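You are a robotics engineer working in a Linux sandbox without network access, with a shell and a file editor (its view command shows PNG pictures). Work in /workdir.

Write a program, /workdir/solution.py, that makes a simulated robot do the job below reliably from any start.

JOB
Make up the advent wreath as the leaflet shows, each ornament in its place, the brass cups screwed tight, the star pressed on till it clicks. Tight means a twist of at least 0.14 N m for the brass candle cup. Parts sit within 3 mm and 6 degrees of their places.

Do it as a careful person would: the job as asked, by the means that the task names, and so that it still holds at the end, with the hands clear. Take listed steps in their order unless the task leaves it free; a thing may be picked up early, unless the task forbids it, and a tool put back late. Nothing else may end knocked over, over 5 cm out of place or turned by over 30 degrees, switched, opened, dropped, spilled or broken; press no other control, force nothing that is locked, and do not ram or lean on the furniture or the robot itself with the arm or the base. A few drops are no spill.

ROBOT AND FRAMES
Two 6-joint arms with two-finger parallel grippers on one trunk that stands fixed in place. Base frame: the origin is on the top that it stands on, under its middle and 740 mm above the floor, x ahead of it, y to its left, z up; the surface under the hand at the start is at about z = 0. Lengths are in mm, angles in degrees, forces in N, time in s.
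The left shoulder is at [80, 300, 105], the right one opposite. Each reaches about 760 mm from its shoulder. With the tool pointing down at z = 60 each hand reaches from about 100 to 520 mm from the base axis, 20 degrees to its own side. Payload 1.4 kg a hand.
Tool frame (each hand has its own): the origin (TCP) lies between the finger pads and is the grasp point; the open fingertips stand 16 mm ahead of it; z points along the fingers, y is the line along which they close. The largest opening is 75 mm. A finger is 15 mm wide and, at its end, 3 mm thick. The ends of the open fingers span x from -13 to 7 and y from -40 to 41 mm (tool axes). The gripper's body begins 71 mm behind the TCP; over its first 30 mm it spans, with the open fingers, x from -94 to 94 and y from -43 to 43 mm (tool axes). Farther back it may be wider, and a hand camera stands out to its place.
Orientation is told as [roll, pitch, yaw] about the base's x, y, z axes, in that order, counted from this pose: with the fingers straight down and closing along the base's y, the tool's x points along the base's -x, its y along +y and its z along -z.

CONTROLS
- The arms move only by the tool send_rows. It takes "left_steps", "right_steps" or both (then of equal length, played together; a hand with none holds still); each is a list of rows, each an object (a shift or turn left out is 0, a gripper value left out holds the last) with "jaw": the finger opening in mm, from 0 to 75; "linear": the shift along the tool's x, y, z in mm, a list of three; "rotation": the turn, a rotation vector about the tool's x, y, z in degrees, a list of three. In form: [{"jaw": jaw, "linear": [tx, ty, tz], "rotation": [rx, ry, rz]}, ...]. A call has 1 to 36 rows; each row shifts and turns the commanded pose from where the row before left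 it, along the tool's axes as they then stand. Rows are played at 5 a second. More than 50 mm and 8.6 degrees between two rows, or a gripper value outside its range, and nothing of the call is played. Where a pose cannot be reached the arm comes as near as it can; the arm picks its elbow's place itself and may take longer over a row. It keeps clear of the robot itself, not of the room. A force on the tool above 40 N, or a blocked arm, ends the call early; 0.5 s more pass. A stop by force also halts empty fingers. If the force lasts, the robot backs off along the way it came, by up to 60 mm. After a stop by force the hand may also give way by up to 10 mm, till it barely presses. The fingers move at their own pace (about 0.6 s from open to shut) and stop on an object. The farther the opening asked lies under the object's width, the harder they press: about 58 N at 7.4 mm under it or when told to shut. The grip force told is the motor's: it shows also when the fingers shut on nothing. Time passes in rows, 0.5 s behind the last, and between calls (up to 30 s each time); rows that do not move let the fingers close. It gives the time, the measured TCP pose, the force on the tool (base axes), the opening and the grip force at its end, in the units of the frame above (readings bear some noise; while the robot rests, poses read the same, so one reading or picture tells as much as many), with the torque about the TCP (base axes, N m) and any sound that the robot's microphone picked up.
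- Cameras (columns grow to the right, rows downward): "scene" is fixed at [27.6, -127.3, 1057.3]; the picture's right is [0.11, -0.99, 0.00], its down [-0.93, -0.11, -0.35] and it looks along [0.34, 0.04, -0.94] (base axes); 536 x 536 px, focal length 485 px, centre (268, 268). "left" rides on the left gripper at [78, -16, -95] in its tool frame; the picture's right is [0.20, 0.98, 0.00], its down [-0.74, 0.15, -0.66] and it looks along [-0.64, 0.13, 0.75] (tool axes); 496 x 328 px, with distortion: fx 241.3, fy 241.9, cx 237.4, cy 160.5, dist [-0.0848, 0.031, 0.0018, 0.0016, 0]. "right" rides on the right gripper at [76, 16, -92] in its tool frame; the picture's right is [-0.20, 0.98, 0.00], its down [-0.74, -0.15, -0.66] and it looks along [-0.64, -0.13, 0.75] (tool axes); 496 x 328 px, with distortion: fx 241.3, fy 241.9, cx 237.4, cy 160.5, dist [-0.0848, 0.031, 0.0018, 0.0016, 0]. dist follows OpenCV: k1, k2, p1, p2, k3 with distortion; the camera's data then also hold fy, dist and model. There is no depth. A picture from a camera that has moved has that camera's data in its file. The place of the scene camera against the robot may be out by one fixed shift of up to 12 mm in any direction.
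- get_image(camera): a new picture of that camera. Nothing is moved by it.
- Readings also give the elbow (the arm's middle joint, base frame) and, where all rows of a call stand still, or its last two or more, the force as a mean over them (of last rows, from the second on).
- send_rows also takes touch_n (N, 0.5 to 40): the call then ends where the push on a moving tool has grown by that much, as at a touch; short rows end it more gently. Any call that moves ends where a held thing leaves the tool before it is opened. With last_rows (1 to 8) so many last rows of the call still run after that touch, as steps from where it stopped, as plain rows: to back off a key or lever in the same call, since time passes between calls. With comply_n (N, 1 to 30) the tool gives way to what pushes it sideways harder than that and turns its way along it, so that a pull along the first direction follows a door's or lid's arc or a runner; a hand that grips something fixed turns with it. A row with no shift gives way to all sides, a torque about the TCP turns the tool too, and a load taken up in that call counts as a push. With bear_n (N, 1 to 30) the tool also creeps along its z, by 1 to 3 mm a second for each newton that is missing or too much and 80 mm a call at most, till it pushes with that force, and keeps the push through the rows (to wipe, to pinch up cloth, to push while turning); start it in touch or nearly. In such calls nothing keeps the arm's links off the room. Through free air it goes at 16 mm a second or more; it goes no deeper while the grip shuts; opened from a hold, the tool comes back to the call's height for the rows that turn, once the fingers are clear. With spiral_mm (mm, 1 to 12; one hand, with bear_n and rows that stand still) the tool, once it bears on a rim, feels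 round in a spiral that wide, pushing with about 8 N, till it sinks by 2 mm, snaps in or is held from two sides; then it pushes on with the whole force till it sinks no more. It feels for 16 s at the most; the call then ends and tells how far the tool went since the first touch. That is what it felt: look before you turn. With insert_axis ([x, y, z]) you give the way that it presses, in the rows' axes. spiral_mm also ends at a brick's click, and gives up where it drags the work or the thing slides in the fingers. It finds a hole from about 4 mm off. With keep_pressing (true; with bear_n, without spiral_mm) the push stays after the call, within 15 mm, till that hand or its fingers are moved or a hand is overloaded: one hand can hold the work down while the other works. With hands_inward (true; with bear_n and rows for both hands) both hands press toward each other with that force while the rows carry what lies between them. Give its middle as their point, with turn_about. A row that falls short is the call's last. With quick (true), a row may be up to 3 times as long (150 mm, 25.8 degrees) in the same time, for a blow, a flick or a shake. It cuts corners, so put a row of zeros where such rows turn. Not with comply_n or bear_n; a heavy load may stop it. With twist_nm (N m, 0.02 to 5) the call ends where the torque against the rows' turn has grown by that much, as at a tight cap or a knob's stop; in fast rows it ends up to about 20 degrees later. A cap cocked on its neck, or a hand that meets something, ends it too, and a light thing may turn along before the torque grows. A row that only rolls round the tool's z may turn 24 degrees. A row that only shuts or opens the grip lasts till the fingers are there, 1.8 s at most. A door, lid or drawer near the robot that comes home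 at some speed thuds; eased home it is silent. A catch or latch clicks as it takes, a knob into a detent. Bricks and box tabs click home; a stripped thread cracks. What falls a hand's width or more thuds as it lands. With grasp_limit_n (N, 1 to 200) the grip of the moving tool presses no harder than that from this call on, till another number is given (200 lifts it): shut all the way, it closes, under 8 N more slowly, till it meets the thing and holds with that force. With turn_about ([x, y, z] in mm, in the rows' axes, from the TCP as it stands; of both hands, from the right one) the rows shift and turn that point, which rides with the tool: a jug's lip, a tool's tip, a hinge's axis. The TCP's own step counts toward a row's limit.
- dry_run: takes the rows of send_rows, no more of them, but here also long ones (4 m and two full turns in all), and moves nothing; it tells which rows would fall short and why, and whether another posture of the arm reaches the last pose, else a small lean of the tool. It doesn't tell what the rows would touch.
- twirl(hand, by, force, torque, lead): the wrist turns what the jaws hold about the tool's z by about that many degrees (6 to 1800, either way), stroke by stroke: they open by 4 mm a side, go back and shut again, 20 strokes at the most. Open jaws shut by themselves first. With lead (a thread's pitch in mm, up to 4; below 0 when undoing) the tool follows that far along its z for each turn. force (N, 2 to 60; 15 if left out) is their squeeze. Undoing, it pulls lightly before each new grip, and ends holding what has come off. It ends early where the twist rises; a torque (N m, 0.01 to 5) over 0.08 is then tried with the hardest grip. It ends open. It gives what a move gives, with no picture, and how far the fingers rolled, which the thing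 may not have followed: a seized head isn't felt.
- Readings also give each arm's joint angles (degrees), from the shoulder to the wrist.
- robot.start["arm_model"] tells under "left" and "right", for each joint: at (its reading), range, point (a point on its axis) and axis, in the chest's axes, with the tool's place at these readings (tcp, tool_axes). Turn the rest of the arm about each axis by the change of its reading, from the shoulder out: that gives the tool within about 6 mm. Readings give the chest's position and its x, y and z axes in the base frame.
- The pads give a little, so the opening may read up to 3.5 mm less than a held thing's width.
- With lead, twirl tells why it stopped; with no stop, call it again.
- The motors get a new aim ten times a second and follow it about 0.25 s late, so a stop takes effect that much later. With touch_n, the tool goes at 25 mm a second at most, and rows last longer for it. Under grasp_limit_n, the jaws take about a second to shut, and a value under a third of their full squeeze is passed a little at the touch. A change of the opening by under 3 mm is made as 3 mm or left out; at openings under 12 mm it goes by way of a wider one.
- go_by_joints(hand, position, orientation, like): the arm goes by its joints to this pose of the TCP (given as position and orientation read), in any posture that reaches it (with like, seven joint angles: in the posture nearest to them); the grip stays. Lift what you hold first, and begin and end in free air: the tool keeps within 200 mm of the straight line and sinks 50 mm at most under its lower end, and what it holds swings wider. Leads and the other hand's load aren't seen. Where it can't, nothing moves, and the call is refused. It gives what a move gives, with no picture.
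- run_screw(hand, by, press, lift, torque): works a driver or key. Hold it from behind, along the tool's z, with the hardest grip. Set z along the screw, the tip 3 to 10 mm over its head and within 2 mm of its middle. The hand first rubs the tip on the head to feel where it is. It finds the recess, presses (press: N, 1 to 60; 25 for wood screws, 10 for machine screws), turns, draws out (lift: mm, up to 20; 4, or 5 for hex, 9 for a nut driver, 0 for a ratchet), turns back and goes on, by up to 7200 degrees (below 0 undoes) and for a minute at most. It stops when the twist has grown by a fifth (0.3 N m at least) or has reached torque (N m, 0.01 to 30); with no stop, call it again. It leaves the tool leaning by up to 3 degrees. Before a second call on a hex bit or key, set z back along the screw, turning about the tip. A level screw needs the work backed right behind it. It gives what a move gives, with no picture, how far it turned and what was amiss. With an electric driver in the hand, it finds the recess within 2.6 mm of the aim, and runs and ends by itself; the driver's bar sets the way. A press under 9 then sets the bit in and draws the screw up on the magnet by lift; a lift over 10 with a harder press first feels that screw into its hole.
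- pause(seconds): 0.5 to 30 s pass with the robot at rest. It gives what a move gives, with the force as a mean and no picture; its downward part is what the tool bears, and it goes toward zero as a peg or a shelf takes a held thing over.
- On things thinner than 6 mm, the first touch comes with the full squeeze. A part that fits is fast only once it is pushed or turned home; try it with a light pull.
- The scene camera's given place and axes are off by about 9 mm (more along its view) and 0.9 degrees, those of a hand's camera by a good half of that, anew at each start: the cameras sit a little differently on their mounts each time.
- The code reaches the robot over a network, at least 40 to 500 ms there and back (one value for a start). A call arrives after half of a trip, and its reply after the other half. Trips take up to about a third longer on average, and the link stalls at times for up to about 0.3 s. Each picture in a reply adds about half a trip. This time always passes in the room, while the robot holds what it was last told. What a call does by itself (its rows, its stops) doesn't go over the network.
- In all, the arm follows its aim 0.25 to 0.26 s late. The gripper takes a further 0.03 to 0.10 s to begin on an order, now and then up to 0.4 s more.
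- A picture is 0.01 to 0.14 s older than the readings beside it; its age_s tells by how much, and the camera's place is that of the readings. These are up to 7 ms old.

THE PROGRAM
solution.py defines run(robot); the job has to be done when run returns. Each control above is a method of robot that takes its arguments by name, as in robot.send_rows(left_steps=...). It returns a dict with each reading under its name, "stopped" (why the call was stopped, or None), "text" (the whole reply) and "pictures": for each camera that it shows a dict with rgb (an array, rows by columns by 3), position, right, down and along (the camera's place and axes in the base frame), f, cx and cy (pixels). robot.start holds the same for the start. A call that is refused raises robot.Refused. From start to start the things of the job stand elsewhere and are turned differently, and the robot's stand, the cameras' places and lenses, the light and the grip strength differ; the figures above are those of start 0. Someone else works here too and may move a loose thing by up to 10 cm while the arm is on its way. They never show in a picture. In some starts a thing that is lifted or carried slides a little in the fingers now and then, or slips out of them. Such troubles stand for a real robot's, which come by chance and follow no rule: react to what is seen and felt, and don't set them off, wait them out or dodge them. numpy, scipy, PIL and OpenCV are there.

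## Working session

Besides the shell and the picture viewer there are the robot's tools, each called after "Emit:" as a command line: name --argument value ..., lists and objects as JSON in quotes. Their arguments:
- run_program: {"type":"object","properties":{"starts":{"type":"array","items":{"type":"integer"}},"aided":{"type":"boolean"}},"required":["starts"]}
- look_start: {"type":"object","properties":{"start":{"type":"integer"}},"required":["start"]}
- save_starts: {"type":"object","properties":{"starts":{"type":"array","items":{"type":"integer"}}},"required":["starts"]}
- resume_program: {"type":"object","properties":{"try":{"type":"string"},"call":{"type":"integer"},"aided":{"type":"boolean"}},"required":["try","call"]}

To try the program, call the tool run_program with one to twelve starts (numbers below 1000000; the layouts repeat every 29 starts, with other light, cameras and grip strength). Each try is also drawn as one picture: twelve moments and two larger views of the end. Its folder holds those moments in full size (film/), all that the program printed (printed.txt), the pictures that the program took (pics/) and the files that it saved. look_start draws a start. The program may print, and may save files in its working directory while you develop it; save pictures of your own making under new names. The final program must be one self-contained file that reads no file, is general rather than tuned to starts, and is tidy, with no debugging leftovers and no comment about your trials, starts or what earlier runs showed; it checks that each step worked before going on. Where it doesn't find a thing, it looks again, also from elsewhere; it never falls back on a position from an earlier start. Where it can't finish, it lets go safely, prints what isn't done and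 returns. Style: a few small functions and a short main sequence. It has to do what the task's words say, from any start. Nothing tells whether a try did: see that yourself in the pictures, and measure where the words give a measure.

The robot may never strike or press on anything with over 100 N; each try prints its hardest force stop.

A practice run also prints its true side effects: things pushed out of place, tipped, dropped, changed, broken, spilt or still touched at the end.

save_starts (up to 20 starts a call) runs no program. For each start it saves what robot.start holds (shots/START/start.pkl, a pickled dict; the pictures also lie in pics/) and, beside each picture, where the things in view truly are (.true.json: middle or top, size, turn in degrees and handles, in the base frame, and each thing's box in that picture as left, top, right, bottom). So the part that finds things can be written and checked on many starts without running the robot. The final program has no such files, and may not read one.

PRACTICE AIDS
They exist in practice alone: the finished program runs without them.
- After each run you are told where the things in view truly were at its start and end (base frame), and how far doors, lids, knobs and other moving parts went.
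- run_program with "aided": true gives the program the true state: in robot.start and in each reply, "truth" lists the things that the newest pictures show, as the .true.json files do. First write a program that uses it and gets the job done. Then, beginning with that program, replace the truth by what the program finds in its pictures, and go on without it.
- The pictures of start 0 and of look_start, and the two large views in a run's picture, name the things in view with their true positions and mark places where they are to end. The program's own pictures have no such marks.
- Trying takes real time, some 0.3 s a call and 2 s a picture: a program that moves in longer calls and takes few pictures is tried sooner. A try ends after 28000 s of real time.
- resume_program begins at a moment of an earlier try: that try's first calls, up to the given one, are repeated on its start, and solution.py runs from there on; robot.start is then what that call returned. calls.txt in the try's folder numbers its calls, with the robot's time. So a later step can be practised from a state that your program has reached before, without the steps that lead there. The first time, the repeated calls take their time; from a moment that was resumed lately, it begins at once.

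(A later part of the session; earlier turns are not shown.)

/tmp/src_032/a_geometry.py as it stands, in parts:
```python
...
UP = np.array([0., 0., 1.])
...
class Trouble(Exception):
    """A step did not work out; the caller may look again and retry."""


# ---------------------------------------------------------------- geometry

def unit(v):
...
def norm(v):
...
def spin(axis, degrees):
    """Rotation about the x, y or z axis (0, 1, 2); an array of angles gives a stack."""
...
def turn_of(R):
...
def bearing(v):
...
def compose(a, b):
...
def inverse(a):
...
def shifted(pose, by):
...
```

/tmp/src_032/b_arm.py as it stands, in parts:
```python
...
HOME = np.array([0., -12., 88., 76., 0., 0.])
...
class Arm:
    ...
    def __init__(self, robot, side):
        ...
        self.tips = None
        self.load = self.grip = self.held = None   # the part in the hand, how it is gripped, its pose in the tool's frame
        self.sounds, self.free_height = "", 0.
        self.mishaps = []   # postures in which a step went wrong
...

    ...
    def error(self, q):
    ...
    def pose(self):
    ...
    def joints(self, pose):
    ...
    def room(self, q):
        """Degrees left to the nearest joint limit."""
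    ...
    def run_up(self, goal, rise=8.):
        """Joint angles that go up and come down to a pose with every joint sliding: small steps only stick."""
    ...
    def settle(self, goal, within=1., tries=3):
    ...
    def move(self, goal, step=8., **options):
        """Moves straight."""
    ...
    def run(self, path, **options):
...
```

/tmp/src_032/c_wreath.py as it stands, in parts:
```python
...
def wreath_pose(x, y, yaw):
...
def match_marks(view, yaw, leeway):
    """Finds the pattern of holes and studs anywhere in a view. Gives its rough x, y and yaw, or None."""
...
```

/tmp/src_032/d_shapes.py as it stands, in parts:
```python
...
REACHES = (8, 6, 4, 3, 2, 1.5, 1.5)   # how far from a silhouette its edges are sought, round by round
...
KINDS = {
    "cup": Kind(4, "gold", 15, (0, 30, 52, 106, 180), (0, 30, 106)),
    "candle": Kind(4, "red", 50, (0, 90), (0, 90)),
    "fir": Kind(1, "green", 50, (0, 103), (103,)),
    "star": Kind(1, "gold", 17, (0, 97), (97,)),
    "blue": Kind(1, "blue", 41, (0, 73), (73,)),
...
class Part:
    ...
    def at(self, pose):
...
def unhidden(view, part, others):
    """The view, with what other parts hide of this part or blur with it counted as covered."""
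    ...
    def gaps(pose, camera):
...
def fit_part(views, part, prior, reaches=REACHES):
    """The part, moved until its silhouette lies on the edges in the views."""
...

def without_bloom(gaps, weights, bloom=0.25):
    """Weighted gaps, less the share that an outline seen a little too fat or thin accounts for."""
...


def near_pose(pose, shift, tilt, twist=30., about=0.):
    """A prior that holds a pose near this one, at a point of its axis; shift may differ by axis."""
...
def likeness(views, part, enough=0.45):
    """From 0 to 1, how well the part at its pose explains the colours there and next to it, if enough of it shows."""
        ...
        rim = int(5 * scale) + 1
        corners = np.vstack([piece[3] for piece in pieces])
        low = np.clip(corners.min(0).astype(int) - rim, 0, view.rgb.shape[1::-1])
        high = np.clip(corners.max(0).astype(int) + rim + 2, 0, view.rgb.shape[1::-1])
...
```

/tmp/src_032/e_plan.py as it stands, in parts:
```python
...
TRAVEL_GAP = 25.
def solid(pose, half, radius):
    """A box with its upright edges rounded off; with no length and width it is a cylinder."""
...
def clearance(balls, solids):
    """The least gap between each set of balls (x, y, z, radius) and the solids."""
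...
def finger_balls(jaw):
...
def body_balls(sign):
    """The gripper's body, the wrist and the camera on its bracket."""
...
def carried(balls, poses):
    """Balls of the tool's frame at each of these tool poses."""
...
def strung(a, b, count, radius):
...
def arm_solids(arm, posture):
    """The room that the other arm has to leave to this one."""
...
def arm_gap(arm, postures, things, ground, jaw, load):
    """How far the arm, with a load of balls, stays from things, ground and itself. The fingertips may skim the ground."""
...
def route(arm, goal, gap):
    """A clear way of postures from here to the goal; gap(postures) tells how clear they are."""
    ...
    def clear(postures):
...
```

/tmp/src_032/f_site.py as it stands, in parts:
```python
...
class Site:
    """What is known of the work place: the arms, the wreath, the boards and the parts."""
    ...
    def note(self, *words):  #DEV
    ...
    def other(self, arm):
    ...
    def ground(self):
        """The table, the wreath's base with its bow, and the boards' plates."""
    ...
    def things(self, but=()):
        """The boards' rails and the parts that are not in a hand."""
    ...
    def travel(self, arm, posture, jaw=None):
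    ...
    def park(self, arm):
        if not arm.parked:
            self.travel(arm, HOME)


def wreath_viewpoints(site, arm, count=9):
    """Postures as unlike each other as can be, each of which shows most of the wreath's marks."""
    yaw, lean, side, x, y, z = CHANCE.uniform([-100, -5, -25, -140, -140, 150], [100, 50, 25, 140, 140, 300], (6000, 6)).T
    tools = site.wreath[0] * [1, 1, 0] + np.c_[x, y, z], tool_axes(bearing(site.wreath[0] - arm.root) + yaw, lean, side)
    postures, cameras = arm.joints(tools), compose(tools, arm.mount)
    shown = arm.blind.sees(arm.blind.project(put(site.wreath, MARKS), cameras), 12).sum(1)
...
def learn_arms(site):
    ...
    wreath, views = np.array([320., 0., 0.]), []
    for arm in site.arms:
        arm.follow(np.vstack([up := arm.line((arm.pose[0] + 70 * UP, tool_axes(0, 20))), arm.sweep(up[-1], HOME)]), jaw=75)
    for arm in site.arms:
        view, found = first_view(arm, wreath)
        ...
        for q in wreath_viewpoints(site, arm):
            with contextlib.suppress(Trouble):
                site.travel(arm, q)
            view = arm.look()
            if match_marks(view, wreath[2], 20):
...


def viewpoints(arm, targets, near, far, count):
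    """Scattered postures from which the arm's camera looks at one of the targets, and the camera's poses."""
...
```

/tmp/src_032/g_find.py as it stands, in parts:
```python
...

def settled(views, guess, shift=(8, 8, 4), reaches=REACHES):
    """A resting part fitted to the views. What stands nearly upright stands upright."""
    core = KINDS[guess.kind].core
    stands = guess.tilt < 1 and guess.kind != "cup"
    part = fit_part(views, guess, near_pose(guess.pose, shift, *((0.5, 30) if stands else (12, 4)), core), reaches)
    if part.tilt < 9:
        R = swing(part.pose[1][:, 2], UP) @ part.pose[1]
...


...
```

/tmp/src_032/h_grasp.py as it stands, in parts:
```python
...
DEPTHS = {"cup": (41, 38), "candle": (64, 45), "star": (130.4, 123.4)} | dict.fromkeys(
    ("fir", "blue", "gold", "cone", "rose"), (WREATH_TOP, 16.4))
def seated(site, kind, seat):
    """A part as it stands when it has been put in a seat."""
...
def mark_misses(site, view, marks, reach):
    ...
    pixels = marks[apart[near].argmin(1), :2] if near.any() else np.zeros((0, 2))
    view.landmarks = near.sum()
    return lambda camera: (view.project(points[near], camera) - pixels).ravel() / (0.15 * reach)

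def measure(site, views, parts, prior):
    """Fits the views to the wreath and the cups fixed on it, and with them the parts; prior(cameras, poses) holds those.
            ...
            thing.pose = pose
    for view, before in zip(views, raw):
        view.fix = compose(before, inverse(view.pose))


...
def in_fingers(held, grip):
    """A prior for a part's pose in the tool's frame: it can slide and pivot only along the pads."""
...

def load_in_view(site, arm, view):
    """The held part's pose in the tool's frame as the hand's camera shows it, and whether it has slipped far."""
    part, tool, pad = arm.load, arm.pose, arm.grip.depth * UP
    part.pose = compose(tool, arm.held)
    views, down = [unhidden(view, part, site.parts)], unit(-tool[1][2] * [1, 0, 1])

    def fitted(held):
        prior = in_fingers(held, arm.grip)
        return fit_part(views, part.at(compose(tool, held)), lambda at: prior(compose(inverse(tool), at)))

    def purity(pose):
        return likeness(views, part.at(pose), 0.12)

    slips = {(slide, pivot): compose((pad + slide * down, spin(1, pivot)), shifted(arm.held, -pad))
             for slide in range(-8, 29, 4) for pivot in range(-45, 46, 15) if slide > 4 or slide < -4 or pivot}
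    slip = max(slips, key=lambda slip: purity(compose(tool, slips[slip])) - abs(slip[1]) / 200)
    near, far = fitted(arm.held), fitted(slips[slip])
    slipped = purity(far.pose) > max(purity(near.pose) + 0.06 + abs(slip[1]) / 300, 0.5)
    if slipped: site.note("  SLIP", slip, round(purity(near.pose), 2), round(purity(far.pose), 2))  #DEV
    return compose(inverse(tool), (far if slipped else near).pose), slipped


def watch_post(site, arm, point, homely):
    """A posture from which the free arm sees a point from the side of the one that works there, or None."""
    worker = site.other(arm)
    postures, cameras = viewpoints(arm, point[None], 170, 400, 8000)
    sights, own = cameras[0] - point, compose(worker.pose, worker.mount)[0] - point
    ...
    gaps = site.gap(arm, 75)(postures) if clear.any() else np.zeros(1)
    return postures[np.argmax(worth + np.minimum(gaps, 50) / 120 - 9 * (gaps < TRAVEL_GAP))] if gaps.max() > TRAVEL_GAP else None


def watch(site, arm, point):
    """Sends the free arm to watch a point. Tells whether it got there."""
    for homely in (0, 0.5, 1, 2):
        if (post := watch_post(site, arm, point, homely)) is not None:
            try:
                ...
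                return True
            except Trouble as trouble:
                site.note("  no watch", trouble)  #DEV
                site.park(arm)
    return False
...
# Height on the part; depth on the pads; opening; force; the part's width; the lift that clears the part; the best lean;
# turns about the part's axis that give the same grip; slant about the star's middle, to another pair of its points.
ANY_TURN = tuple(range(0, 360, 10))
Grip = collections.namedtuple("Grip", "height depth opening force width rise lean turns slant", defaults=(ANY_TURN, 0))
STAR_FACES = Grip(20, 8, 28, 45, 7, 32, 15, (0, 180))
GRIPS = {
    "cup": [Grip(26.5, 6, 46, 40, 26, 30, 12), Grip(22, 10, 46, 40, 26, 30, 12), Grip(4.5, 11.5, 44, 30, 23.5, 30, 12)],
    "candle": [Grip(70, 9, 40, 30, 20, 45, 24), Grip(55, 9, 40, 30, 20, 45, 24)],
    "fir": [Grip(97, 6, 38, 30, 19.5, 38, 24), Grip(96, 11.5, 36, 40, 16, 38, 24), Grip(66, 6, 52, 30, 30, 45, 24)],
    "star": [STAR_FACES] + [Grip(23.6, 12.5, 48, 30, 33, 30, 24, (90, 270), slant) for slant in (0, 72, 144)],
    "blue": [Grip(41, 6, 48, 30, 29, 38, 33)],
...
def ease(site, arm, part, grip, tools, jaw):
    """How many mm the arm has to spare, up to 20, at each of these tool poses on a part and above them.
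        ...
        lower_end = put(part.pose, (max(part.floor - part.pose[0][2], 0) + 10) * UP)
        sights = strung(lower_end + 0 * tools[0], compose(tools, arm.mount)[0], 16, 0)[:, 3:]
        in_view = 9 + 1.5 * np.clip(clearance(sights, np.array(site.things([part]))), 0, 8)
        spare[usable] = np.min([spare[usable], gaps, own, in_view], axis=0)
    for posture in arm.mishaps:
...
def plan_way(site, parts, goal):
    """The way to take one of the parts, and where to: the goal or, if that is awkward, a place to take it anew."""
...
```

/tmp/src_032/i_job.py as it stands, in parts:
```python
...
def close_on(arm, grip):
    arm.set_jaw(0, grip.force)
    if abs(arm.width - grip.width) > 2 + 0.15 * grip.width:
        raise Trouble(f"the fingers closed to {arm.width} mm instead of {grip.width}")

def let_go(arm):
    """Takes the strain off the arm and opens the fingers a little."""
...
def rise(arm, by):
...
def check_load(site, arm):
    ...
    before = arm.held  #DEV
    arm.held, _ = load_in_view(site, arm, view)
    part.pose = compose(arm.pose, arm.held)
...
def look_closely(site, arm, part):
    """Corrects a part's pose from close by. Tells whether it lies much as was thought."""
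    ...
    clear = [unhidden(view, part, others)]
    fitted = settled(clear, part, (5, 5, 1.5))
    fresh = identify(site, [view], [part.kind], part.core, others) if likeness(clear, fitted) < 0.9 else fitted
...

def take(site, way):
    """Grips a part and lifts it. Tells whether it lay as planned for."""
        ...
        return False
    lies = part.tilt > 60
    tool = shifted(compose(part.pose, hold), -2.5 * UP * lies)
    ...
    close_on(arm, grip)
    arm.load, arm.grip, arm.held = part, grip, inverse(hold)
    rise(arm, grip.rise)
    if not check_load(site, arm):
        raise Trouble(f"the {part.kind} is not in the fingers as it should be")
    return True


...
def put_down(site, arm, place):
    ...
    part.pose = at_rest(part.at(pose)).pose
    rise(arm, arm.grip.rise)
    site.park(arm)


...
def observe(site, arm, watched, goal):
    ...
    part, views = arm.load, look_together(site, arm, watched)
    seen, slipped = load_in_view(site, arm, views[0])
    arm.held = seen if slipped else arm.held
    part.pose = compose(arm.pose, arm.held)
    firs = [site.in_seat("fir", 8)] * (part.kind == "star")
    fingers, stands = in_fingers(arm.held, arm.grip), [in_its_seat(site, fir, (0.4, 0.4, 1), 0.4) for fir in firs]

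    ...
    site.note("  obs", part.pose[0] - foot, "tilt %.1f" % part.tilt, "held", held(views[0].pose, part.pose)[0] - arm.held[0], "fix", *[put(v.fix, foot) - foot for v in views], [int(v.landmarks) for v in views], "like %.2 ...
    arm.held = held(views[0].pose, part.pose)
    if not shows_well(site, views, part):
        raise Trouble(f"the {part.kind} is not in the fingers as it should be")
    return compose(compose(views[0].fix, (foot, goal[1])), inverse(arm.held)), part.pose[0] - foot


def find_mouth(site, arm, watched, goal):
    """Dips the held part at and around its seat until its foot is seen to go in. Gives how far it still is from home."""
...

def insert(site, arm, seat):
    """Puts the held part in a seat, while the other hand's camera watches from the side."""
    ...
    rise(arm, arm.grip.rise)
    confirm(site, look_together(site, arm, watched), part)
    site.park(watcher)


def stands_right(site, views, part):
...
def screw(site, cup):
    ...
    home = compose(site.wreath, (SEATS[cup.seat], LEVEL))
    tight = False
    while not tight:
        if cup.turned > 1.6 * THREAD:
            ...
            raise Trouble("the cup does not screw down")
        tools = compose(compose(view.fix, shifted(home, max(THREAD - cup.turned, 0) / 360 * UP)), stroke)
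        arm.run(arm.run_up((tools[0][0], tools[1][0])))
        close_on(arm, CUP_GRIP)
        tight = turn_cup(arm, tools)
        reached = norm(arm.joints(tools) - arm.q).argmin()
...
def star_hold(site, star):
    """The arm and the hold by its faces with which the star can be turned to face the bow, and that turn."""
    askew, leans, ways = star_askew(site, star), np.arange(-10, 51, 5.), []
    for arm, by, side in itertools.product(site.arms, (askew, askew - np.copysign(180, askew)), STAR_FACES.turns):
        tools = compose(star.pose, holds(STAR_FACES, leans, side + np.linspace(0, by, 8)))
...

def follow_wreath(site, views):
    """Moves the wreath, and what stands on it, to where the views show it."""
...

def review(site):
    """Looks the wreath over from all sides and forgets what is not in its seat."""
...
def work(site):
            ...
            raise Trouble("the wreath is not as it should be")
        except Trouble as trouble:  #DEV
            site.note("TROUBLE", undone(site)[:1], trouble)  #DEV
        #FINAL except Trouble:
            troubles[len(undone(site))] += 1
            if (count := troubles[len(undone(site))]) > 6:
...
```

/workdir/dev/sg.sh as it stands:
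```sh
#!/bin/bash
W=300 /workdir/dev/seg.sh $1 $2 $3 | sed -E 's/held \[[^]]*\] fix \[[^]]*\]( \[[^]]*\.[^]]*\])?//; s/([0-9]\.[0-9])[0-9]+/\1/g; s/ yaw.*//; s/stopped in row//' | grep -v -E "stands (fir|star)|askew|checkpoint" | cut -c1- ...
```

```bash
cd /workdir; cat > /tmp/e1.py <<'EOF'
import sys; sys.path.insert(0,'/workdir/dev')
from ed import *
# 1 guard
sub('d_shapes.py','''        corners = np.vstack([piece[3] for piece in pieces])
''','''        corners = np.vstack([piece[3] for piece in pieces] or [-99, -99])
''')
sub('d_shapes.py','bloom=0.25','bloom=0.5')
# 8 tighter single view
sub('g_find.py','''def settled(views, guess, shift=(8, 8, 4), reaches=REACHES):
    """A resting part fitted to the views. What stands nearly upright stands upright."""
    core = KINDS[guess.kind].core
    stands = guess.tilt < 1 and guess.kind != "cup"
    part = fit_part(views, guess, near_pose(guess.pose, shift, *((0.5, 30) if stands else (12, 4)), core), reaches)
''','''def settled(views, guess, shift=8, reaches=REACHES):
    """A resting part fitted to the views; a single view tells less. What stands nearly upright stands upright."""
    core, (height, tilt) = KINDS[guess.kind].core, (4, 12) if len(views) > 1 else (1.8, 6)
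    turns = (0.5, 30) if guess.tilt < 1 and guess.kind != "cup" else (tilt, 4)
    part = fit_part(views, guess, near_pose(guess.pose, (shift, shift, min(shift, height)), *turns, core), reaches)
''')
# 2 widths
sub('h_grasp.py','''# turns about the part's axis that give the same grip; slant about the star's middle, to another pair of its points.
''','''# turns about the part's axis that give the same grip; slant about the star's middle, to another pair of its points;
# how much wider the part may be where it tapers.
''')
sub('h_grasp.py','''"height depth opening force width rise lean turns slant", defaults=(ANY_TURN, 0))''','''"height depth opening force width rise lean turns slant taper", defaults=(ANY_TURN, 0, 0))''')
sub('h_grasp.py','''    "fir": [Grip(97, 6, 38, 30, 19.5, 38, 24), Grip(96, 11.5, 36, 40, 16, 38, 24), Grip(66, 6, 52, 30, 30, 45, 24)],
''','''    "fir": [Grip(97, 6, 38, 30, 19.5, 38, 24, taper=5), Grip(96, 11.5, 38, 40, 16, 38, 24, taper=8),
            Grip(66, 6, 54, 30, 30, 45, 24, taper=9)],
''')
sub('i_job.py','''    if abs(arm.width - grip.width) > 2 + 0.15 * grip.width:
''','''    if not 0.85 * grip.width - 2 < arm.width < 1.15 * grip.width + 2 + grip.taper:
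''')
# 3 anchor
sub('b_arm.py','''        self.load = self.grip = self.held = None   # the part in the hand, how it is gripped, its pose in the tool's frame
''','''        self.load = self.grip = None   # the part in the hand and how it is gripped
        self.held = self.sure = None   # its pose in the tool's frame: as last seen, and as last known beyond one view
''')
cut('h_grasp.py','def load_in_view','def watch_post','''def load_in_view(site, arm, view):
    """The held part's pose in the tool's frame as the hand's camera shows it, also if it has slipped far."""
    part, tool, pad = arm.load, arm.pose, arm.grip.depth * UP
    part.pose = compose(tool, arm.sure)
    views, down = [unhidden(view, part, site.parts)], unit(-tool[1][2] * [1, 0, 1])

    def fitted(held):
        prior = in_fingers(held, arm.grip)
        return fit_part(views, part.at(compose(tool, held)), lambda at: prior(compose(inverse(tool), at))).pose

    def purity(pose):
        return likeness(views, part.at(pose), 0.12)

    slips = {(slide, pivot): compose((pad + slide * down, spin(1, pivot)), shifted(arm.sure, -pad))
             for slide in range(-8, 29, 4) for pivot in range(-45, 46, 15) if slide > 4 or slide < -4 or pivot}
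    slip = max(slips, key=lambda slip: purity(compose(tool, slips[slip])) - abs(slip[1]) / 200)
    near, far = fitted(arm.sure), fitted(slips[slip])
    if purity(far) > max(purity(near) + 0.06 + abs(slip[1]) / 300, 0.5):
        site.note("  SLIP", slip, round(purity(near), 2), round(purity(far), 2))  #DEV
        near, arm.sure = far, compose(inverse(tool), far)
    return compose(inverse(tool), near)


''')
sub('i_job.py','arm.held, _ = load_in_view(site, arm, view)','arm.held = load_in_view(site, arm, view)')
sub('i_job.py','''    seen, slipped = load_in_view(site, arm, views[0])
    arm.held = seen if slipped else arm.held
    part.pose = compose(arm.pose, arm.held)
''','''    part.pose = compose(arm.pose, load_in_view(site, arm, views[0]))
''')
sub('i_job.py','fingers, stands = in_fingers(arm.held, arm.grip),','fingers, stands = in_fingers(arm.sure, arm.grip),')
sub('i_job.py','''        raise Trouble(f"the {part.kind} is not in the fingers as it should be")
    return compose(compose(views''','''        raise Trouble(f"the {part.kind} is not in the fingers as it should be")
    arm.sure = arm.held if watched else arm.sure
    return compose(compose(views''')
# 2 take loop
sub('i_job.py','fitted = settled(clear, part, (5, 5, 1.5))','fitted = settled(clear, part, 4.5)')
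cut('i_job.py','def take(site','    lies = part.tilt > 60','''def hover(site, way):
    """Brings the open hand above a part, anew if it lies otherwise than thought. Tells whether the hold still suits."""
    _, spare, part, arm, grip, hold = way
    for _ in range(3):
        site.travel(arm, arm.joints(shifted(compose(part.pose, hold), grip.rise * UP)), grip.opening)
        as_thought = look_closely(site, arm, part)
        tool = shifted(compose(part.pose, (hold[0][None], hold[1][None])), 2 * UP)
        if ease(site, arm, part, grip, tool, grip.opening) < min(spare, 4) - 3:
            site.note("  tight now")  #DEV
            return False
        if as_thought:
            return True
    return False


def take(site, way):
    """Grips a part and lifts it. Tells whether it lay as planned for."""
    _, _, part, arm, grip, hold = way
    site.note("take", part.kind, arm.side, part.pose[0], round(part.tilt), "grip", GRIPS[part.kind].index(grip), "spare %.0f" % way.spare, "lean %.0f" % np.degrees(np.arctan2(-hold[1][2, 0], -hold[1][2, 2])))  #DEV
    if not hover(site, way):
        return False
''')
sub('i_job.py','''    arm.load, arm.grip, arm.held = part, grip, inverse(hold)
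''','''    arm.load, arm.grip, arm.held, arm.sure = part, grip, inverse(hold), inverse(hold)
''')
# 7 re-observe
cut('i_job.py','def find_mouth','def insert','''def line_up(site, arm, watched, goal, offset, planned):
    """Brings the held part to an offset from its home, looking again after a large correction. Gives the tool's pose."""
    for _ in range(3):
        above = shifted(observe(site, arm, watched, goal)[0], offset)
        if norm(turn_of(above[1] @ planned.T)) > 12 or arm.room(arm.joints(above)) < 0:
            raise Trouble(f"the {arm.load.kind} has turned in the fingers")
        correction = norm((above[0] - arm.pose[0])[:2])
        arm.run(arm.run_up(above))
        arm.settle(above, 0.6)
        if correction < 7 and norm((above[0] - arm.pose[0])[:2]) < 1.5:
            break
        site.note("  again %.1f" % correction, above[0] - arm.pose[0])  #DEV
    return above


def find_mouth(site, arm, watched, goal):
    """Dips the held part at and around its seat until its foot is seen to go in. Gives how far it still is from home."""
    mouth, home = DEPTHS[arm.load.kind]
    depth, planned, drift = mouth - home, arm.pose[1], np.zeros(3)
    for aside in PROBES:
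        above = line_up(site, arm, watched, goal, aside - drift + (depth + 3) * UP, planned)
        arm.move(shifted(above, -9 * UP), step=2, free=False)
        _, away = observe(site, arm, watched, goal)
        if away[2] < depth - 2 and norm(away[:2]) < 7:
            return away[2]
        drift[:2] = np.clip(drift + 0.4 * (away - aside), -1.5, 1.5)[:2]
        rise(arm, 14)
    raise Trouble(f"the {arm.load.kind} does not go into its seat")


''')
# 4 watcher
sub('h_grasp.py','def watch_post(site, arm, point, homely):','def watch_post(site, arm, point, homely, least):')
sub('h_grasp.py','viewpoints(arm, point[None], 170, 400, 8000)','viewpoints(arm, point[None], 170, 400 + 50 * homely, 8000)')
sub('h_grasp.py','''    return postures[np.argmax(worth + np.minimum(gaps, 50) / 120 - 9 * (gaps < TRAVEL_GAP))] if gaps.max() > TRAVEL_GAP else None
''','''    return postures[np.argmax(worth + np.minimum(gaps, 50) / 120 - 9 * (gaps < least))] if gaps.max() > least else None
''')
sub('h_grasp.py','''    for homely in (0, 0.5, 1, 2):
        if (post := watch_post(site, arm, point, homely)) is not None:''','''    for homely, least in ((0, TRAVEL_GAP), (0.5, TRAVEL_GAP), (1, 18), (1, 12), (2, 12)):
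        if (post := watch_post(site, arm, point, homely, least)) is not None:''')
sub('f_site.py','''            self.travel(arm, HOME)
''','''            self.travel(arm, HOME)

    def park_both(self, first):
        with contextlib.suppress(Trouble):
            self.park(first)
        self.park(self.other(first))
        self.park(first)
''')
sub('i_job.py','''    confirm(site, look_together(site, arm, watched), part)
    site.park(watcher)
''','''    confirm(site, look_together(site, arm, watched), part)
    with contextlib.suppress(Trouble):
        site.park(watcher)
''')
sub('i_job.py','''        for arm in site.arms:
            site.park(arm)
        way, place''','''        site.park_both(site.arms[0])
        way, place''')
sub('f_site.py','''    def park_both(self, first):
        with contextlib.suppress(Trouble):
            self.park(first)
        self.park(self.other(first))
        self.park(first)
''','''    def clear(self, arm):
        """Parks an arm; if the other one stands in its way, that one first."""
        try:
            self.park(arm)
        except Trouble:
            self.park(self.other(arm))
            self.park(arm)
''')
sub('i_job.py','''        site.park_both(site.arms[0])
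''','''        for arm in site.arms:
            site.clear(arm)
''')
sub('i_job.py','''    with contextlib.suppress(Trouble):
        site.park(watcher)
''','''    site.clear(watcher)
''')
# 6 star leans
sub('i_job.py','np.arange(-10, 51, 5.), []\n    for arm, by','np.arange(-10, 31, 5.), []\n    for arm, by')
# 8 sight at hover
sub('h_grasp.py','''        sights = strung(lower_end + 0 * tools[0], compose(tools, arm.mount)[0], 16, 0)[:, 3:]
        in_view = 9 + 1.5 * np.clip(clearance(sights, np.array(site.things([part]))), 0, 8)
''','''        eyes = compose(tools, arm.mount)[0]
        sights = [strung(aim + 0 * eyes, eyes + up * UP, 20, 0)[:, 3:] for aim, up in ((lower_end, 0), (part.core, grip.rise))]
        low, high = clearance(np.array(sights), np.array(site.things([part])))
        in_view = np.minimum(9 + 1.5 * np.clip(low, 0, 8), 6.5 + np.clip(high + 2, 0, 14))
''')
# 5 screw
sub('i_job.py','''    tight = False
    while not tight:''','''    tight, higher = False, 0
    while not tight:''')
sub('i_job.py','''        tools = compose(compose(view.fix, shifted(home, max(THREAD - cup.turned, 0) / 360 * UP)), stroke)
        arm.run(arm.run_up((tools[0][0], tools[1][0])))
        close_on(arm, CUP_GRIP)
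''','''        tools = compose(compose(view.fix, shifted(home, (max(THREAD - cup.turned, 0) / 360 + higher) * UP)), stroke)
        arm.run(arm.run_up((tools[0][0], tools[1][0])))
        arm.settle((tools[0][0], tools[1][0]), 2., 1)
        try:
            close_on(arm, CUP_GRIP)
        except Trouble:
            if higher > 3 or arm.width < CUP_GRIP.width:
                raise
            site.note("  on the saucer", arm.pose[0] - tools[0][0])  #DEV
            higher += 3
            let_go(arm)
            continue
''')
EOF
python /tmp/e1.py; grep -n "site.park" src/*.py; cat dev/rep.py
```

```text
src/f_site.py:128:        site.park(arm)
src/f_site.py:178:    site.park(arm)
src/h_grasp.py:114:                site.park(arm)
src/i_job.py:106:    site.park(arm)
src/i_job.py:286:    site.park(site.other(arm))
src/i_job.py:346:    site.park(site.other(arm))
src/i_job.py:428:                site.park(arm)
"""replays logged views on a checkpoint"""
from crops import *
from i_job import *
import glob,hook
class FakeRob: n=0
def load(run,n):
    ns=[int(f.split('site')[-1][:-4]) for f in glob.glob(f'/workdir/runs/{run}/site*.pkl')];m=max(x for x in ns if x<=n)
    site=pickle.load(open(f'/workdir/runs/{run}/site{m}.pkl','rb'))
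    for a in site.arms: a.robot=FakeRob()
    return site
def view_of(site,d):
    v=mkview(d);v.arm=site.arms[d['side']=='right'];v.arm.read_q=d['joints'];v.arm.lag=np.zeros(6);v.arm.width=d['width'];return v
def over(v,parts,P,half,size=400,reach=2,others=None):
    im,M=crop(v,P,half,size);T=lambda p:tuple(np.round((M@[p[0],p[1],1])*16).astype(int))
    for part in parts:
        u=unhidden(v,part,others or parts)
        for c,r,pts,px,n in outline(u,part):
            for p in px: cv2.circle(im,T(p),10,(255,255,0),-1,cv2.LINE_AA,4)
        for p in edge_points(u,part,reach)[1]: cv2.circle(im,T(p),10,(255,0,255),-1,cv2.LINE_AA,4)
    return im
def show(*a): print(*a)
Site.note=lambda s,*a:print(*a)
Site.truth=lambda *a:''
```

```bash
cd /workdir; diff -r /tmp/src_032 src -x __pycache__ | grep -c '^[<>]'; grep -n "def line_up\|def hover\|def clear(self\|arm.sure\|taper" src/*.py | cut -c1-140; cd src; python -c "import sys;sys.path.insert(0,'/workdir/dev');import i_job;print('ok')"
```

```text
145
src/f_site.py:77:    def clear(self, arm):
src/h_grasp.py:70:    part.pose = compose(tool, arm.sure)
src/h_grasp.py:80:    slips = {(slide, pivot): compose((pad + slide * down, spin(1, pivot)), shifted(arm.sure, -pad))
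src/h_grasp.py:83:    near, far = fitted(arm.sure), fitted(slips[slip])
src/h_grasp.py:86:        near, arm.sure = far, compose(inverse(tool), far)
src/h_grasp.py:129:# how much wider the part may be where it tapers.
src/h_grasp.py:131:Grip = collections.namedtuple("Grip", "height depth opening force width rise lean turns slant taper", defaults=(ANY_TURN,
src/h_grasp.py:136:    "fir": [Grip(97, 6, 38, 30, 19.5, 38, 24, taper=5), Grip(96, 11.5, 38, 40, 16, 38, 24, taper=8),
src/h_grasp.py:137:            Grip(66, 6, 54, 30, 30, 45, 24, taper=9)],
src/i_job.py:7:    if not 0.85 * grip.width - 2 < arm.width < 1.15 * grip.width + 2 + grip.taper:
src/i_job.py:47:def hover(site, way):
src/i_job.py:76:    arm.load, arm.grip, arm.held, arm.sure = part, grip, inverse(hold), inverse(hold)
src/i_job.py:143:    fingers, stands = in_fingers(arm.sure, arm.grip), [in_its_seat(site, fir, (0.4, 0.4, 1), 0.4) for fir in firs]
src/i_job.py:155:    arm.sure = arm.held if watched else arm.sure
src/i_job.py:159:def line_up(site, arm, watched, goal, offset, planned):
ok
```

```bash
cd /workdir; grep -l "is not where it was" runs/0[23]*/dev.txt | while read f; do echo $f $(grep -B2 "is not where it was" $f | cut -c1-150 | head -3); done | cut -c1-420; ls runs | tail -30 | tr '\n' ' '; du -sh runs; df -h /workdir | tail -1
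```

```text
runs/030_start1/dev.txt [276] take cup left [227.24 300.07 18.68] 96 grip 1 spare 1 lean 60 [278] seen [0. 0. 0.] 96 0.0 0.0 | err [ 23. -72. 2.] tilt 0 foot 0.0 yaw 104.0 [278] TROUBLE [('cup', 1)] the cup is not where it was
runs/030_start14/dev.txt [635] take cone right [ 396.26 -314.87 8.75] 0 grip 0 spare 20 lean 36 [637] seen [-0. -0. -0.] 0 0.0 0.0 | err [ 34. -68. 19.] tilt 71 foot -12.0 yaw -56.0 [637] TROUBLE [('cone', 0)] the cone is not where it was
runs/030_start17/dev.txt [862] take star right [180.5 5.09 14.21] 124 grip 3 spare 3 lean 120 [864] seen [0. 0. 0.] 124 0.0 0.0 | err [72. 33. -2.] tilt 97 foot -3.0 yaw 61.0 [864] TROUBLE [('star', 8)] the star is not where it was
runs/030_start23/dev.txt [233] take cup left [209.34 294.13 1.41] 0 grip 0 spare 20 lean 12 [235] seen [ 0. -0. 0.] 0 0.0 0.0 | err [52. 62. 1.] tilt 0 foot 0.0 yaw 22.0 [235] TROUBLE [('cup', 1)] the cup is not where it was
runs/030_start25/dev.txt [74] take cup left [166.24 492.97 -0. ] 0 grip 0 spare 20 lean 12 [76] seen [-0. -0. 0.] 0 0.0 0.0 | err [-88. -35. -0.] tilt 0 foot 0.0 yaw 161.0 [76] TROUBLE [('cup', 7)] the cup is not where it was
runs/032_start17/dev.txt [74] take cup right [246.12 154.39 0.68] 0 grip 0 spare 20 lean 12 [76] seen [-0. -0. -0.] 0 0.0 0.0 | err [ 66. -17. 1.] tilt 0 foot 0.0 yaw 96.0 [76] TROUBLE [('cup', 7)] the cup is not where it was
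runs/032_start2/dev.txt [74] take cup left [254.66 368.2 0.37] 0 grip 0 spare 19 lean 24 [76] seen [ 0. -0. 0.] 0 0.0 0.0 | err [ 69. -43. 0.] tilt 0 foot 0.0 yaw 151.0 [76] TROUBLE [('cup', 7)] the cup is not where it was
runs/032_start4/dev.txt [518] take star right [ 458.5 -337.92 9.6 ] 95 grip 1 spare 8 lean -66 [520] seen [0. 0. 0.] 95 0.0 0.0 | err [-35. 50. 2.] tilt 97 foot -3.0 yaw -55.0 [520] TROUBLE [('star', 8)] the star is not where it was
026_start6 027_start1 027_start6 028_start6 029_start6 030_start0 030_start1 030_start14 030_start17 030_start2 030_start22 030_start23 030_start24 030_start25 030_start27 030_start5 030_start8 031_start27 032_start1 032_start17 032_start2 032_start22 032_start24 032_start27 032_start3 032_start4 032_start5 032_start6 032_start7 032_start9 5.6G	runs
/dev/vda        252G  7.1G   75G   9% /
```

```bash
cd /workdir; python - <<'EOF'
import glob,re,collections
c=collections.Counter()
for f in glob.glob('runs/03[02]*/dev.txt'):
    kind=None;nc=0
    for l in open(f):
        m=re.search(r'insert (\w+) (\d)',l)
        if m: kind=m.group(1)+m.group(2)
        m=re.search(r' obs .*\[([\d, ]+)\] like',l)
        if m and kind.startswith('cup'): c[kind,sum(eval(m.group(1)+','))]+=1
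for k in sorted(c): print(k,c[k],end='; ')
EOF
```

```text
('cup1', 5) 4; ('cup1', 6) 9; ('cup1', 7) 25; ('cup1', 8) 27; ('cup1', 9) 11; ('cup1', 10) 3; ('cup1', 11) 1; ('cup3', 3) 1; ('cup3', 4) 6; ('cup3', 5) 5; ('cup3', 6) 23; ('cup3', 7) 45; ('cup3', 8) 27; ('cup3', 9) 12; ('cup3', 10) 7; ('cup5', 2) 3; ('cup5', 3) 13; ('cup5', 4) 10; ('cup5', 5) 9; ('cup5', 6) 29; ('cup5', 7) 27; ('cup5', 8) 8; ('cup5', 9) 5; ('cup5', 12) 1; ('cup5', 14) 1; ('cup7', 5) 7; ('cup7', 6) 18; ('cup7', 7) 17; ('cup7', 8) 12; ('cup7', 9) 11; ('cup7', 10) 7; ('cup7', 11) 9; ('cup7', 12) 6; ('cup7', 13) 1; ('cup7', 14) 2; 
```

```bash
cd /workdir; cat > /tmp/e2.py <<'EOF'
import sys; sys.path.insert(0,'/workdir/dev')
from ed import *
sub('h_grasp.py','''    view.landmarks = near.sum()
''','')
sub('h_grasp.py','''    for view, before in zip(views, raw):
        view.fix = compose(before, inverse(view.pose))
''','''    for view, before, landmarks in zip(views, raw, fixed):
        view.fix = compose(before, inverse(view.pose))
        view.landmarks = sum(len(term(camera=view.pose)) for term in landmarks)
''')
sub('i_job.py','''    arm.held = held(views[0].pose, part.pose)
    if not shows_well''','''    arm.held = held(views[0].pose, part.pose)
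    if sum(view.landmarks for view in views) < 4:
        raise Trouble("the wreath is not where it was")
    if not shows_well''')
cut('i_job.py','def follow_wreath','def review','''def move_wreath(site, places):
    """Takes the wreath, with what stands on it, to be at the median of these x, y and yaw. Gives that motion."""
    now = wreath_pose(*np.median(places, axis=0))
    site.note("  wreath", now[0] - site.wreath[0], round(bearing(now[1][:, 0]) - bearing(site.wreath[1][:, 0]), 1))  #DEV
    motion, site.wreath = compose(now, inverse(site.wreath)), now
    for part in site.parts:
        part.pose = part.pose if part.seat is None else compose(motion, part.pose)
    return motion


def follow_wreath(site, views):
    """Finds out from the views whether the wreath has moved: far, while its marks are free, or a little."""
    found = [place for view in views if (place := match_marks(view, bearing(site.wreath[1][:, 0]), 30))]
    if len(found) > 2:
        move_wreath(site, found)
    for _ in range(2):
        measure(site, views, [], lambda *_: [])
        seen = [compose(view.fix, site.wreath) for view in views]
        motion = move_wreath(site, [[*at[:2], bearing(axes[:, 0])] for at, axes in seen])
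        for view in views:
            view.pose = compose(motion, view.pose)


''')
sub('i_job.py','''    rise(arm, arm.grip.rise)
    site.park(arm)
''','''    rise(arm, arm.grip.rise)
    site.clear(arm)
''')
sub('i_job.py','site.park(site.other(arm))','site.clear(site.other(arm))',2)
sub('a_geometry.py','''    """A step did not work out; the caller may look again and retry."""
''','''    """A step did not work out; the caller may look again and retry."""


TROUBLES = Trouble, ValueError, IndexError, cv2.error   # the others come of a picture or a search that yields nothing
''')
sub('i_job.py','''        except Trouble as trouble:  #DEV
            site.note("TROUBLE", undone(site)[:1], trouble)  #DEV
        #FINAL except Trouble:
''','''        except TROUBLES as trouble:  #DEV
            site.note("TROUBLE", undone(site)[:1], trouble if isinstance(trouble, Trouble) else "Error " + __import__("traceback").format_exc())  #DEV
        #FINAL except TROUBLES:
''')
sub('i_job.py','''    except Trouble as trouble:
        print(f"Stopped''','''    except TROUBLES as trouble:
        print(f"Stopped''')
sub('i_job.py','''        with contextlib.suppress(Trouble):
            if site.wreath is not None:''','''        with contextlib.suppress(*TROUBLES):
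            if site.wreath is not None:''')
sub('h_grasp.py','''            except Trouble as trouble:
                site.note("  no watch", trouble)  #DEV
''','''            except Trouble as trouble:  #DEV
                site.note("  no watch", trouble)  #DEV
            #FINAL except Trouble:
''')
EOF
python /tmp/e2.py
cat > dev/pl3.py <<'EOF'
"""plans all steps incl. the watcher's way: pl3.py RUN starts"""
from pl1 import *
def setq(a,q): a.read_q=q-a.error(q-a.offsets);a.lag=np.zeros(6);a.read_q=a.read_q+q-a.q
for n in eval(sys.argv[2]):
    s=first(f'{sys.argv[1]}_start{n}');o=[];t=time.time();s.unseen=False
    for kind,seat in STEPS:
        for a in s.arms: setq(a,HOME);a.load=None;a.width=75;a.blind.masks=None
        loose=[p for p in s.parts if p.kind==kind and p.seat is None];goal=seated(s,kind,seat)
        if not loose: o.append(kind+' none');continue
        try:
            way,place=plan_way(s,loose,goal);part=way.part
            o.append('%s%s %.0f/%.0f%s'%(kind[:2],way.arm.side[0],way.spare,np.degrees(np.arctan2(-way.hold[1][2,0],-way.hold[1][2,2])),'' if place is goal else '*'))
            if place is goal:
                a=way.arm;a.load,a.grip,a.held,a.width=part,way.grip,inverse(way.hold),way.grip.width
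                _,pose=easiest_turn(s,a,goal);setq(a,a.joints(shifted(compose(pose,inverse(a.held)),a.grip.rise*UP)));w=s.other(a);m,h=DEPTHS[kind];part.pose=compose(a.pose,a.held)
                for i,(homely,least) in enumerate(((0,25),(.5,25),(1,18),(1,12),(2,12))):
                    post=watch_post(s,w,pose[0]+(m-h+5)*UP,homely,least)
                    if post is None: continue
                    try: route(w,post,s.gap(w,75));break
                    except Trouble: pass
                else: i='X'
                if i: o[-1]+='(w%s)'%i
                a.load=None
        except Trouble as e: o.append(kind+' FAIL');part=loose[0]
        part.pose,part.floor,part.seat=goal.pose,goal.floor,seat
        for a in s.arms: setq(a,HOME)
        if kind=='star':
            Site.note=lambda s,*a:o.append('p%.0f'%a[2]);star_hold(s,part)
    print(n,*o,'%.0fs'%(time.time()-t),flush=True)
EOF
cd dev; export OMP_NUM_THREADS=1; (timeout 500 python pl3.py 032 "[27,1,2,3,4,5]" > /tmp/p1.txt 2>&1 &  timeout 500 python pl3.py 032 "[6,7,9,17,22,24]" > /tmp/p2.txt 2>&1; wait); cat /tmp/p1.txt /tmp/p2.txt
```

```text
27 cul 20/12 cul 20/12 cul 20/12 cul 17/-12 fir 20/24 str 7/-66 p12 blr 20/36(wX) cor 13/36 ror 11/-0(wX) gor 18/24 cal 20/24 cal 20/24 cal 20/24 cal 20/24 32s
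1 cul 19/18 cul 20/12 cul 20/12 cul 20/12 fir 20/24 str 12/78 p11 blr 15/30 cor 12/42 ror 12/36 gor 19/24 cal 19/30 cal 20/24 cal 20/24 cal 20/24 27s
2 cul 19/24 cul 20/12(w2) cul 18/-0 cul 17/-12 fir 20/24 str 10/96* p12 blr 16/6 cor 13/36 ror 11/36 gor 19/24 car 19/30 cal 20/24(wX) cal 20/24 cal 20/24 49s
3 cur 19/18 cul 19/18 cul 19/18 cul 20/12 fir 20/24 str 9/120* p12 blr 20/30 cor 13/12 ror 12/36 gor 16/6 car 19/36 cal 19/30 cal 19/30 cal 20/24 31s
4 cul 19/18 cul 20/12 cul 18/-6 cul 13/48 fir 20/24 str 5/-72 p12 blr 20/30 cor 12/42 ror 12/36 gor 16/6 cal 19/30 cal 20/24 cal 20/24 cal 20/24 31s
5 cur 20/12 cul 19/18 cul 19/18 cul 5/36 fir 20/24 str 7/-72 p12 blr 7/-72* cor 13/6 ror 11/36 gor 17/12 car 19/36 cal 19/30(w1) cal 20/24 cal 20/24 57s
6 cur 20/12 cul 19/18(wX) cul 20/12 cul 10/12 fir 20/24 str 12/30 p12 blr 20/30 cor 13/12 ror 11/36 gor 16/36 car 20/24 cal 19/30(wX) cal 20/24 cal 20/24 41s
7 cul 19/18 cul 20/12 cul 20/12 cul 20/12 fir 20/24 str 11/114* p11 blr 20/36 cor 13/42 ror 12/36 gor 16/12 cal 19/30 cal 20/24 cal 20/24 cal 20/24 30s
9 cul 19/18 cul 20/12 cul 20/12 cul 12/-0 fir 20/24 str 12/-102* p12 blr 15/24 cor 13/36 ror 12/36 gor 16/6 cal 19/30 cal 20/24 cal 20/24 cal 20/24 30s
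17 cur 20/12 cul 18/30(w1) cul 19/24 cul 15/36 fir 20/24 str 11/108* p12 blr 16/30 cor 13/36 ror 11/36 gor 19/24 car 19/30 cal 19/36(w3) cal 19/30 cal 20/24 36s
22 cul 20/12 cul 20/12 cul 20/12 cul 19/-0 fir 20/24 str 19/30 p12 blr 16/42 cor 12/42 ror 11/36 gor 16/6 cal 20/24 cal 20/24 cal 20/24 cal 20/24 29s
24 cul 19/18 cul 20/12 cul 20/12 cul 19/24 fir 15/120* str 9/-90* p11 blr 20/36 cor 12/42 ror 12/42 gor 16/6 cal 19/30 cal 20/24 cal 20/24 cal 20/24 40s
```

```bash
cd /workdir/dev; sed -e 's/if post is None: continue/if post is None: print("   ",kind,seat,i,"no post");continue/' -e 's/except Trouble: pass/except Trouble: print("   ",kind,seat,i,"no route",post.round(),"gaps",s.gap(w,75)(np.array([w.q,post])).round(),"worker",a.q.round(),s.wreath[0].round())/' pl3.py > pl3b.py; export OMP_NUM_THREADS=1; (timeout 500 python pl3b.py 032 "[27]" > /tmp/p1.txt 2>&1 &  timeout 500 python pl3b.py 032 "[6,2]" > /tmp/p2.txt 2>&1; wait); cat /tmp/p1.txt /tmp/p2.txt | cut -c1-200
```

```text
    blue 2 0 no post
    blue 2 1 no post
    blue 2 2 no post
    blue 2 3 no post
    blue 2 4 no post
    rose 4 0 no post
    rose 4 1 no post
    rose 4 2 no post
    rose 4 3 no post
    rose 4 4 no post
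27 cul 20/12 cul 20/12 cul 20/12 cul 17/-12 fir 20/24 str 7/-66 p12 blr 20/36(wX) cor 13/36 ror 11/-0(wX) gor 18/24 cal 20/24 cal 20/24 cal 20/24 cal 20/24 31s
    cup 5 0 no post
    cup 5 1 no post
    cup 5 2 no post
    cup 5 3 no route [104. -28. 130.  83.  43.  91.] gaps [40. 22.] worker [-68.  40.  56.  67.   0.  -1.] [286. -83.  34.]
    cup 5 4 no route [104. -18. 129.  83.  46.  86.] gaps [40. 13.] worker [-68.  40.  56.  67.   0.  -1.] [286. -83.  34.]
    candle 5 0 no post
    candle 5 1 no post
    candle 5 2 no post
    candle 5 3 no post
    candle 5 4 no post
6 cur 20/12 cul 19/18(wX) cul 20/12 cul 10/12 fir 20/24 str 12/30 p12 blr 20/30 cor 13/12 ror 11/36 gor 16/36 car 20/24 cal 19/30(wX) cal 20/24 cal 20/24 37s
    cup 5 0 no route [110. -29. 126.  81.  44.  90.] gaps [58. 45.] worker [-66.  35.  63.  70.   1.   3.] [298. -50.  34.]
    cup 5 1 no route [108. -47. 127.  84.  38.  91.] gaps [58. 49.] worker [-66.  35.  63.  70.   1.   3.] [298. -50.  34.]
    cup 5 2 no route [ 40. -47. 117.  81.  -9.  -9.] gaps [58. 20.] worker [-66.  35.  63.  70.   1.   3.] [298. -50.  34.]
    cup 5 3 no route [ 81. -48. 119.  80.  19.  49.] gaps [58. 32.] worker [-66.  35.  63.  70.   1.   3.] [298. -50.  34.]
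    cup 5 4 no route [ 67. -53. 128.  69.  11.  45.] gaps [58. 14.] worker [-66.  35.  63.  70.   1.   3.] [298. -50.  34.]
    candle 5 0 no route [ 92. -49. 122.  80.  29.  67.] gaps [72. 33.] worker [-65.  24.  67.  66.   2.   3.] [298. -50.  34.]
    candle 5 1 no route [ 85. -50. 122.  77.  24.  52.] gaps [72. 27.] worker [-65.  24.  67.  66.   2.   3.] [298. -50.  34.]
    candle 5 2 no route [ 88. -50. 125.  75.  29.  69.] gaps [72. 21.] worker [-65.  24.  67.  66.   2.   3.] [298. -50.  34.]
    candle 5 3 no route [ 75. -52. 125.  73.  18.  43.] gaps [72. 20.] worker [-65.  24.  67.  66.   2.   3.] [298. -50.  34.]
    candle 5 4 no route [ 77. -47. 117.  81.  17.  26.] gaps [72. 14.] worker [-65.  24.  67.  66.   2.   3.] [298. -50.  34.]
2 cul 19/24 cul 20/12(wX) cul 18/-0 cul 17/-12 fir 20/24 str 10/96* p12 blr 16/6 cor 13/36 ror 11/36 gor 19/24 car 19/30 cal 20/24(wX) cal 20/24 cal 20/24 46s
```

```bash
cd /workdir/dev; cat > wp1.py <<'EOF'
from pl1 import *
import h_grasp
def setq(a,q): a.read_q=q-a.error(q-a.offsets);a.lag=np.zeros(6);a.read_q=a.read_q+q-a.q
def prep(run,want):
    s=first(run);s.unseen=False
    for kind,seat in STEPS:
        for a in s.arms: setq(a,HOME);a.load=None;a.width=75
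        loose=[p for p in s.parts if p.kind==kind and p.seat is None];goal=seated(s,kind,seat);part=loose[0]
        if (kind,seat)==want:
            way,place=plan_way(s,loose,goal);part=way.part
            a=way.arm;a.load,a.grip,a.held,a.width=part,way.grip,inverse(way.hold),way.grip.width
            _,pose=easiest_turn(s,a,goal);setq(a,a.joints(shifted(compose(pose,inverse(a.held)),a.grip.rise*UP)));w=s.other(a);m,h=DEPTHS[kind];part.pose=compose(a.pose,a.held)
            return s,a,w,pose[0]+(m-h+5)*UP
        part.pose,part.floor,part.seat=goal.pose,goal.floor,seat
if __name__=='__main__':
  for run,want in (('032_start27',('blue',2)),('032_start27',('rose',4)),('032_start6',('candle',5))):
    site,worker,arm,point=prep(run,want)
    print(run,want,site.wreath[0],point,worker.side,worker.q.round(),'tool',worker.pose[0],worker.pose[1][:,0])
    postures, cameras = viewpoints(arm, point[None], 170, 450, 8000)
    sights=cameras[0]-point
    hand = carried(np.vstack([finger_balls(worker.width), body_balls(worker.sign)]), worker.pose)
    S=strung(point + 30 * unit(sights), cameras[0], 25, 0)
    c1=clearance(S,np.array(site.things()))>8;c2=clearance(S,np.array([solid((at[:3], LEVEL), (0, 0, at[3]), at[3]) for at in hand[::2]]))>8
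    g=site.gap(arm,75)(postures)
    print(len(postures),c1.sum(),c2.sum(),(c1&c2).sum(),'gap>12',(g>12).sum(),(c1&(g>12)).sum(),(c2&(g>12)).sum(),(c1&c2&(g>12)).sum(),g[c1&c2].max())
    ok=g>12
    print(np.c_[postures[ok],sights[ok],c1[ok],c2[ok]][:6].round())
EOF
OMP_NUM_THREADS=1 python wp1.py
```

```text
032_start27 ('blue', 2) [277.16  86.08  34.  ] [274.15 160.01  39.  ] right [72. 48. 44. 74. 32. 65.] tool [270.63 159.87 100.25] [-0.81 -0.03 -0.59]
1744 1555 1234 1045 gap>12 0 0 0 0 6.571907043457031
[]
032_start27 ('rose', 4) [277.16  86.08  34.  ] [203.23  83.06  39.  ] right [ 75.  31.  70.  78.  -1. -87.] tool [203.23  83.06  99.4 ] [ 0.95 -0.3  -0.  ]
1637 1522 1062 947 gap>12 0 0 0 0 6.607128143310547
[]
032_start6 ('candle', 5) [286.23 -82.9   34.  ] [ 236.94 -138.1    69.  ] right [ 41. -18. 111.  64.  -1.  -1.] tool [ 234.27 -140.6   168.22] [-0.67 -0.63 -0.41]
1663 1577 1623 1537 gap>12 281 277 281 277 108.846923828125
[[ -79.  -13.   85.   81.   -7.   -2. -156.  292.  239.    1.    1.]
 [ -80.   -2.   78.   79.   -9.   -9. -160.  236.  227.    1.    1.]
 [ -73.  -22.  123.   35.   -3.  -18. -157.  228.  111.    1.    1.]
 [ -69.   -3.   78.   81.   -3.   48.  -30.  266.  253.    1.    1.]
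 [ -63.  -25.  105.   65.    6.   31.  -78.  325.  190.    1.    1.]
 [ -21.   -8.   96.   85.   43.   70.   18.  385.  164.    1.    1.]]
```

```bash
cd /workdir/dev; cat > wp2.py <<'EOF'
from wp1 import *
site,worker,arm,point=prep('032_start27',('rose',4))
postures, cameras = viewpoints(arm, point[None], 170, 450, 8000)
print(site.gap(arm,75)(arm.q[None]))
E=np.zeros((0,4));G=np.array(site.ground())
far=np.array([solid((np.array([5000.,0,0]),LEVEL),(1,1,1),1)])
def g(t): return arm_gap(arm,postures,np.array(t),G,75,E)
print('none',(g(far)>12).sum())
for i,t in enumerate(site.room()): print('room',i,(g([t])>12).sum())
print('things',(g(site.things())>12).sum())
for i,t in enumerate(arm_solids(worker,worker.q)): print('arm',i,(g([t])>12).sum())
print(np.percentile(postures,[0,10,50,90,100],axis=0).round())
ok=g(far)>12;print(postures[ok][:10].round(),cameras[0][ok][:10].round())
EOF
OMP_NUM_THREADS=1 python wp2.py
```

```text
[84.79]
none 1679
room 0 1678
room 1 1504
room 2 1679
room 3 1679
room 4 1679
room 5 1679
things 1366
arm 0 2
arm 1 170
arm 2 1679
arm 3 1679
arm 4 1665
arm 5 93
arm 6 1
arm 7 2
[[-115.  -67.   89.   31.  -47. -116.]
 [ -85.  -39.  102.   53.  -28.  -84.]
 [ -57.  -16.  117.   70.   -0.   -8.]
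 [ -30.    6.  134.   80.   28.   82.]
 [   6.   23.  153.   82.   49.  111.]]
[[ -34.    8.  107.   67.   24.   -9.]
 [ -80.  -25.  138.   41.  -34.  -32.]
 [-109.  -31.  131.   73.  -41.  -54.]
 [ -28.    1.  109.   75.   22.  -58.]
 [ -36.  -19.  129.   51.   28.   30.]
 [ -83.   -8.  110.   74.  -20.   31.]
 [ -72.  -17.  105.   81.  -12.  -84.]
 [ -76.   -4.  110.   70.  -23.  -33.]
 [ -77.    4.  107.   71.  -28.  -42.]
 [ -23.  -30.  121.   76.   29.   34.]] [[171. 148. 198.]
 [ 59. 150. 102.]
 [ -8. 217. 142.]
 [187.  81. 250.]
 [166. 231. 142.]
 [144. 183. 241.]
 [ 24.  56. 260.]
 [ 53. 123. 181.]
 [ 56.  92. 159.]
 [119. 289. 207.]]
```

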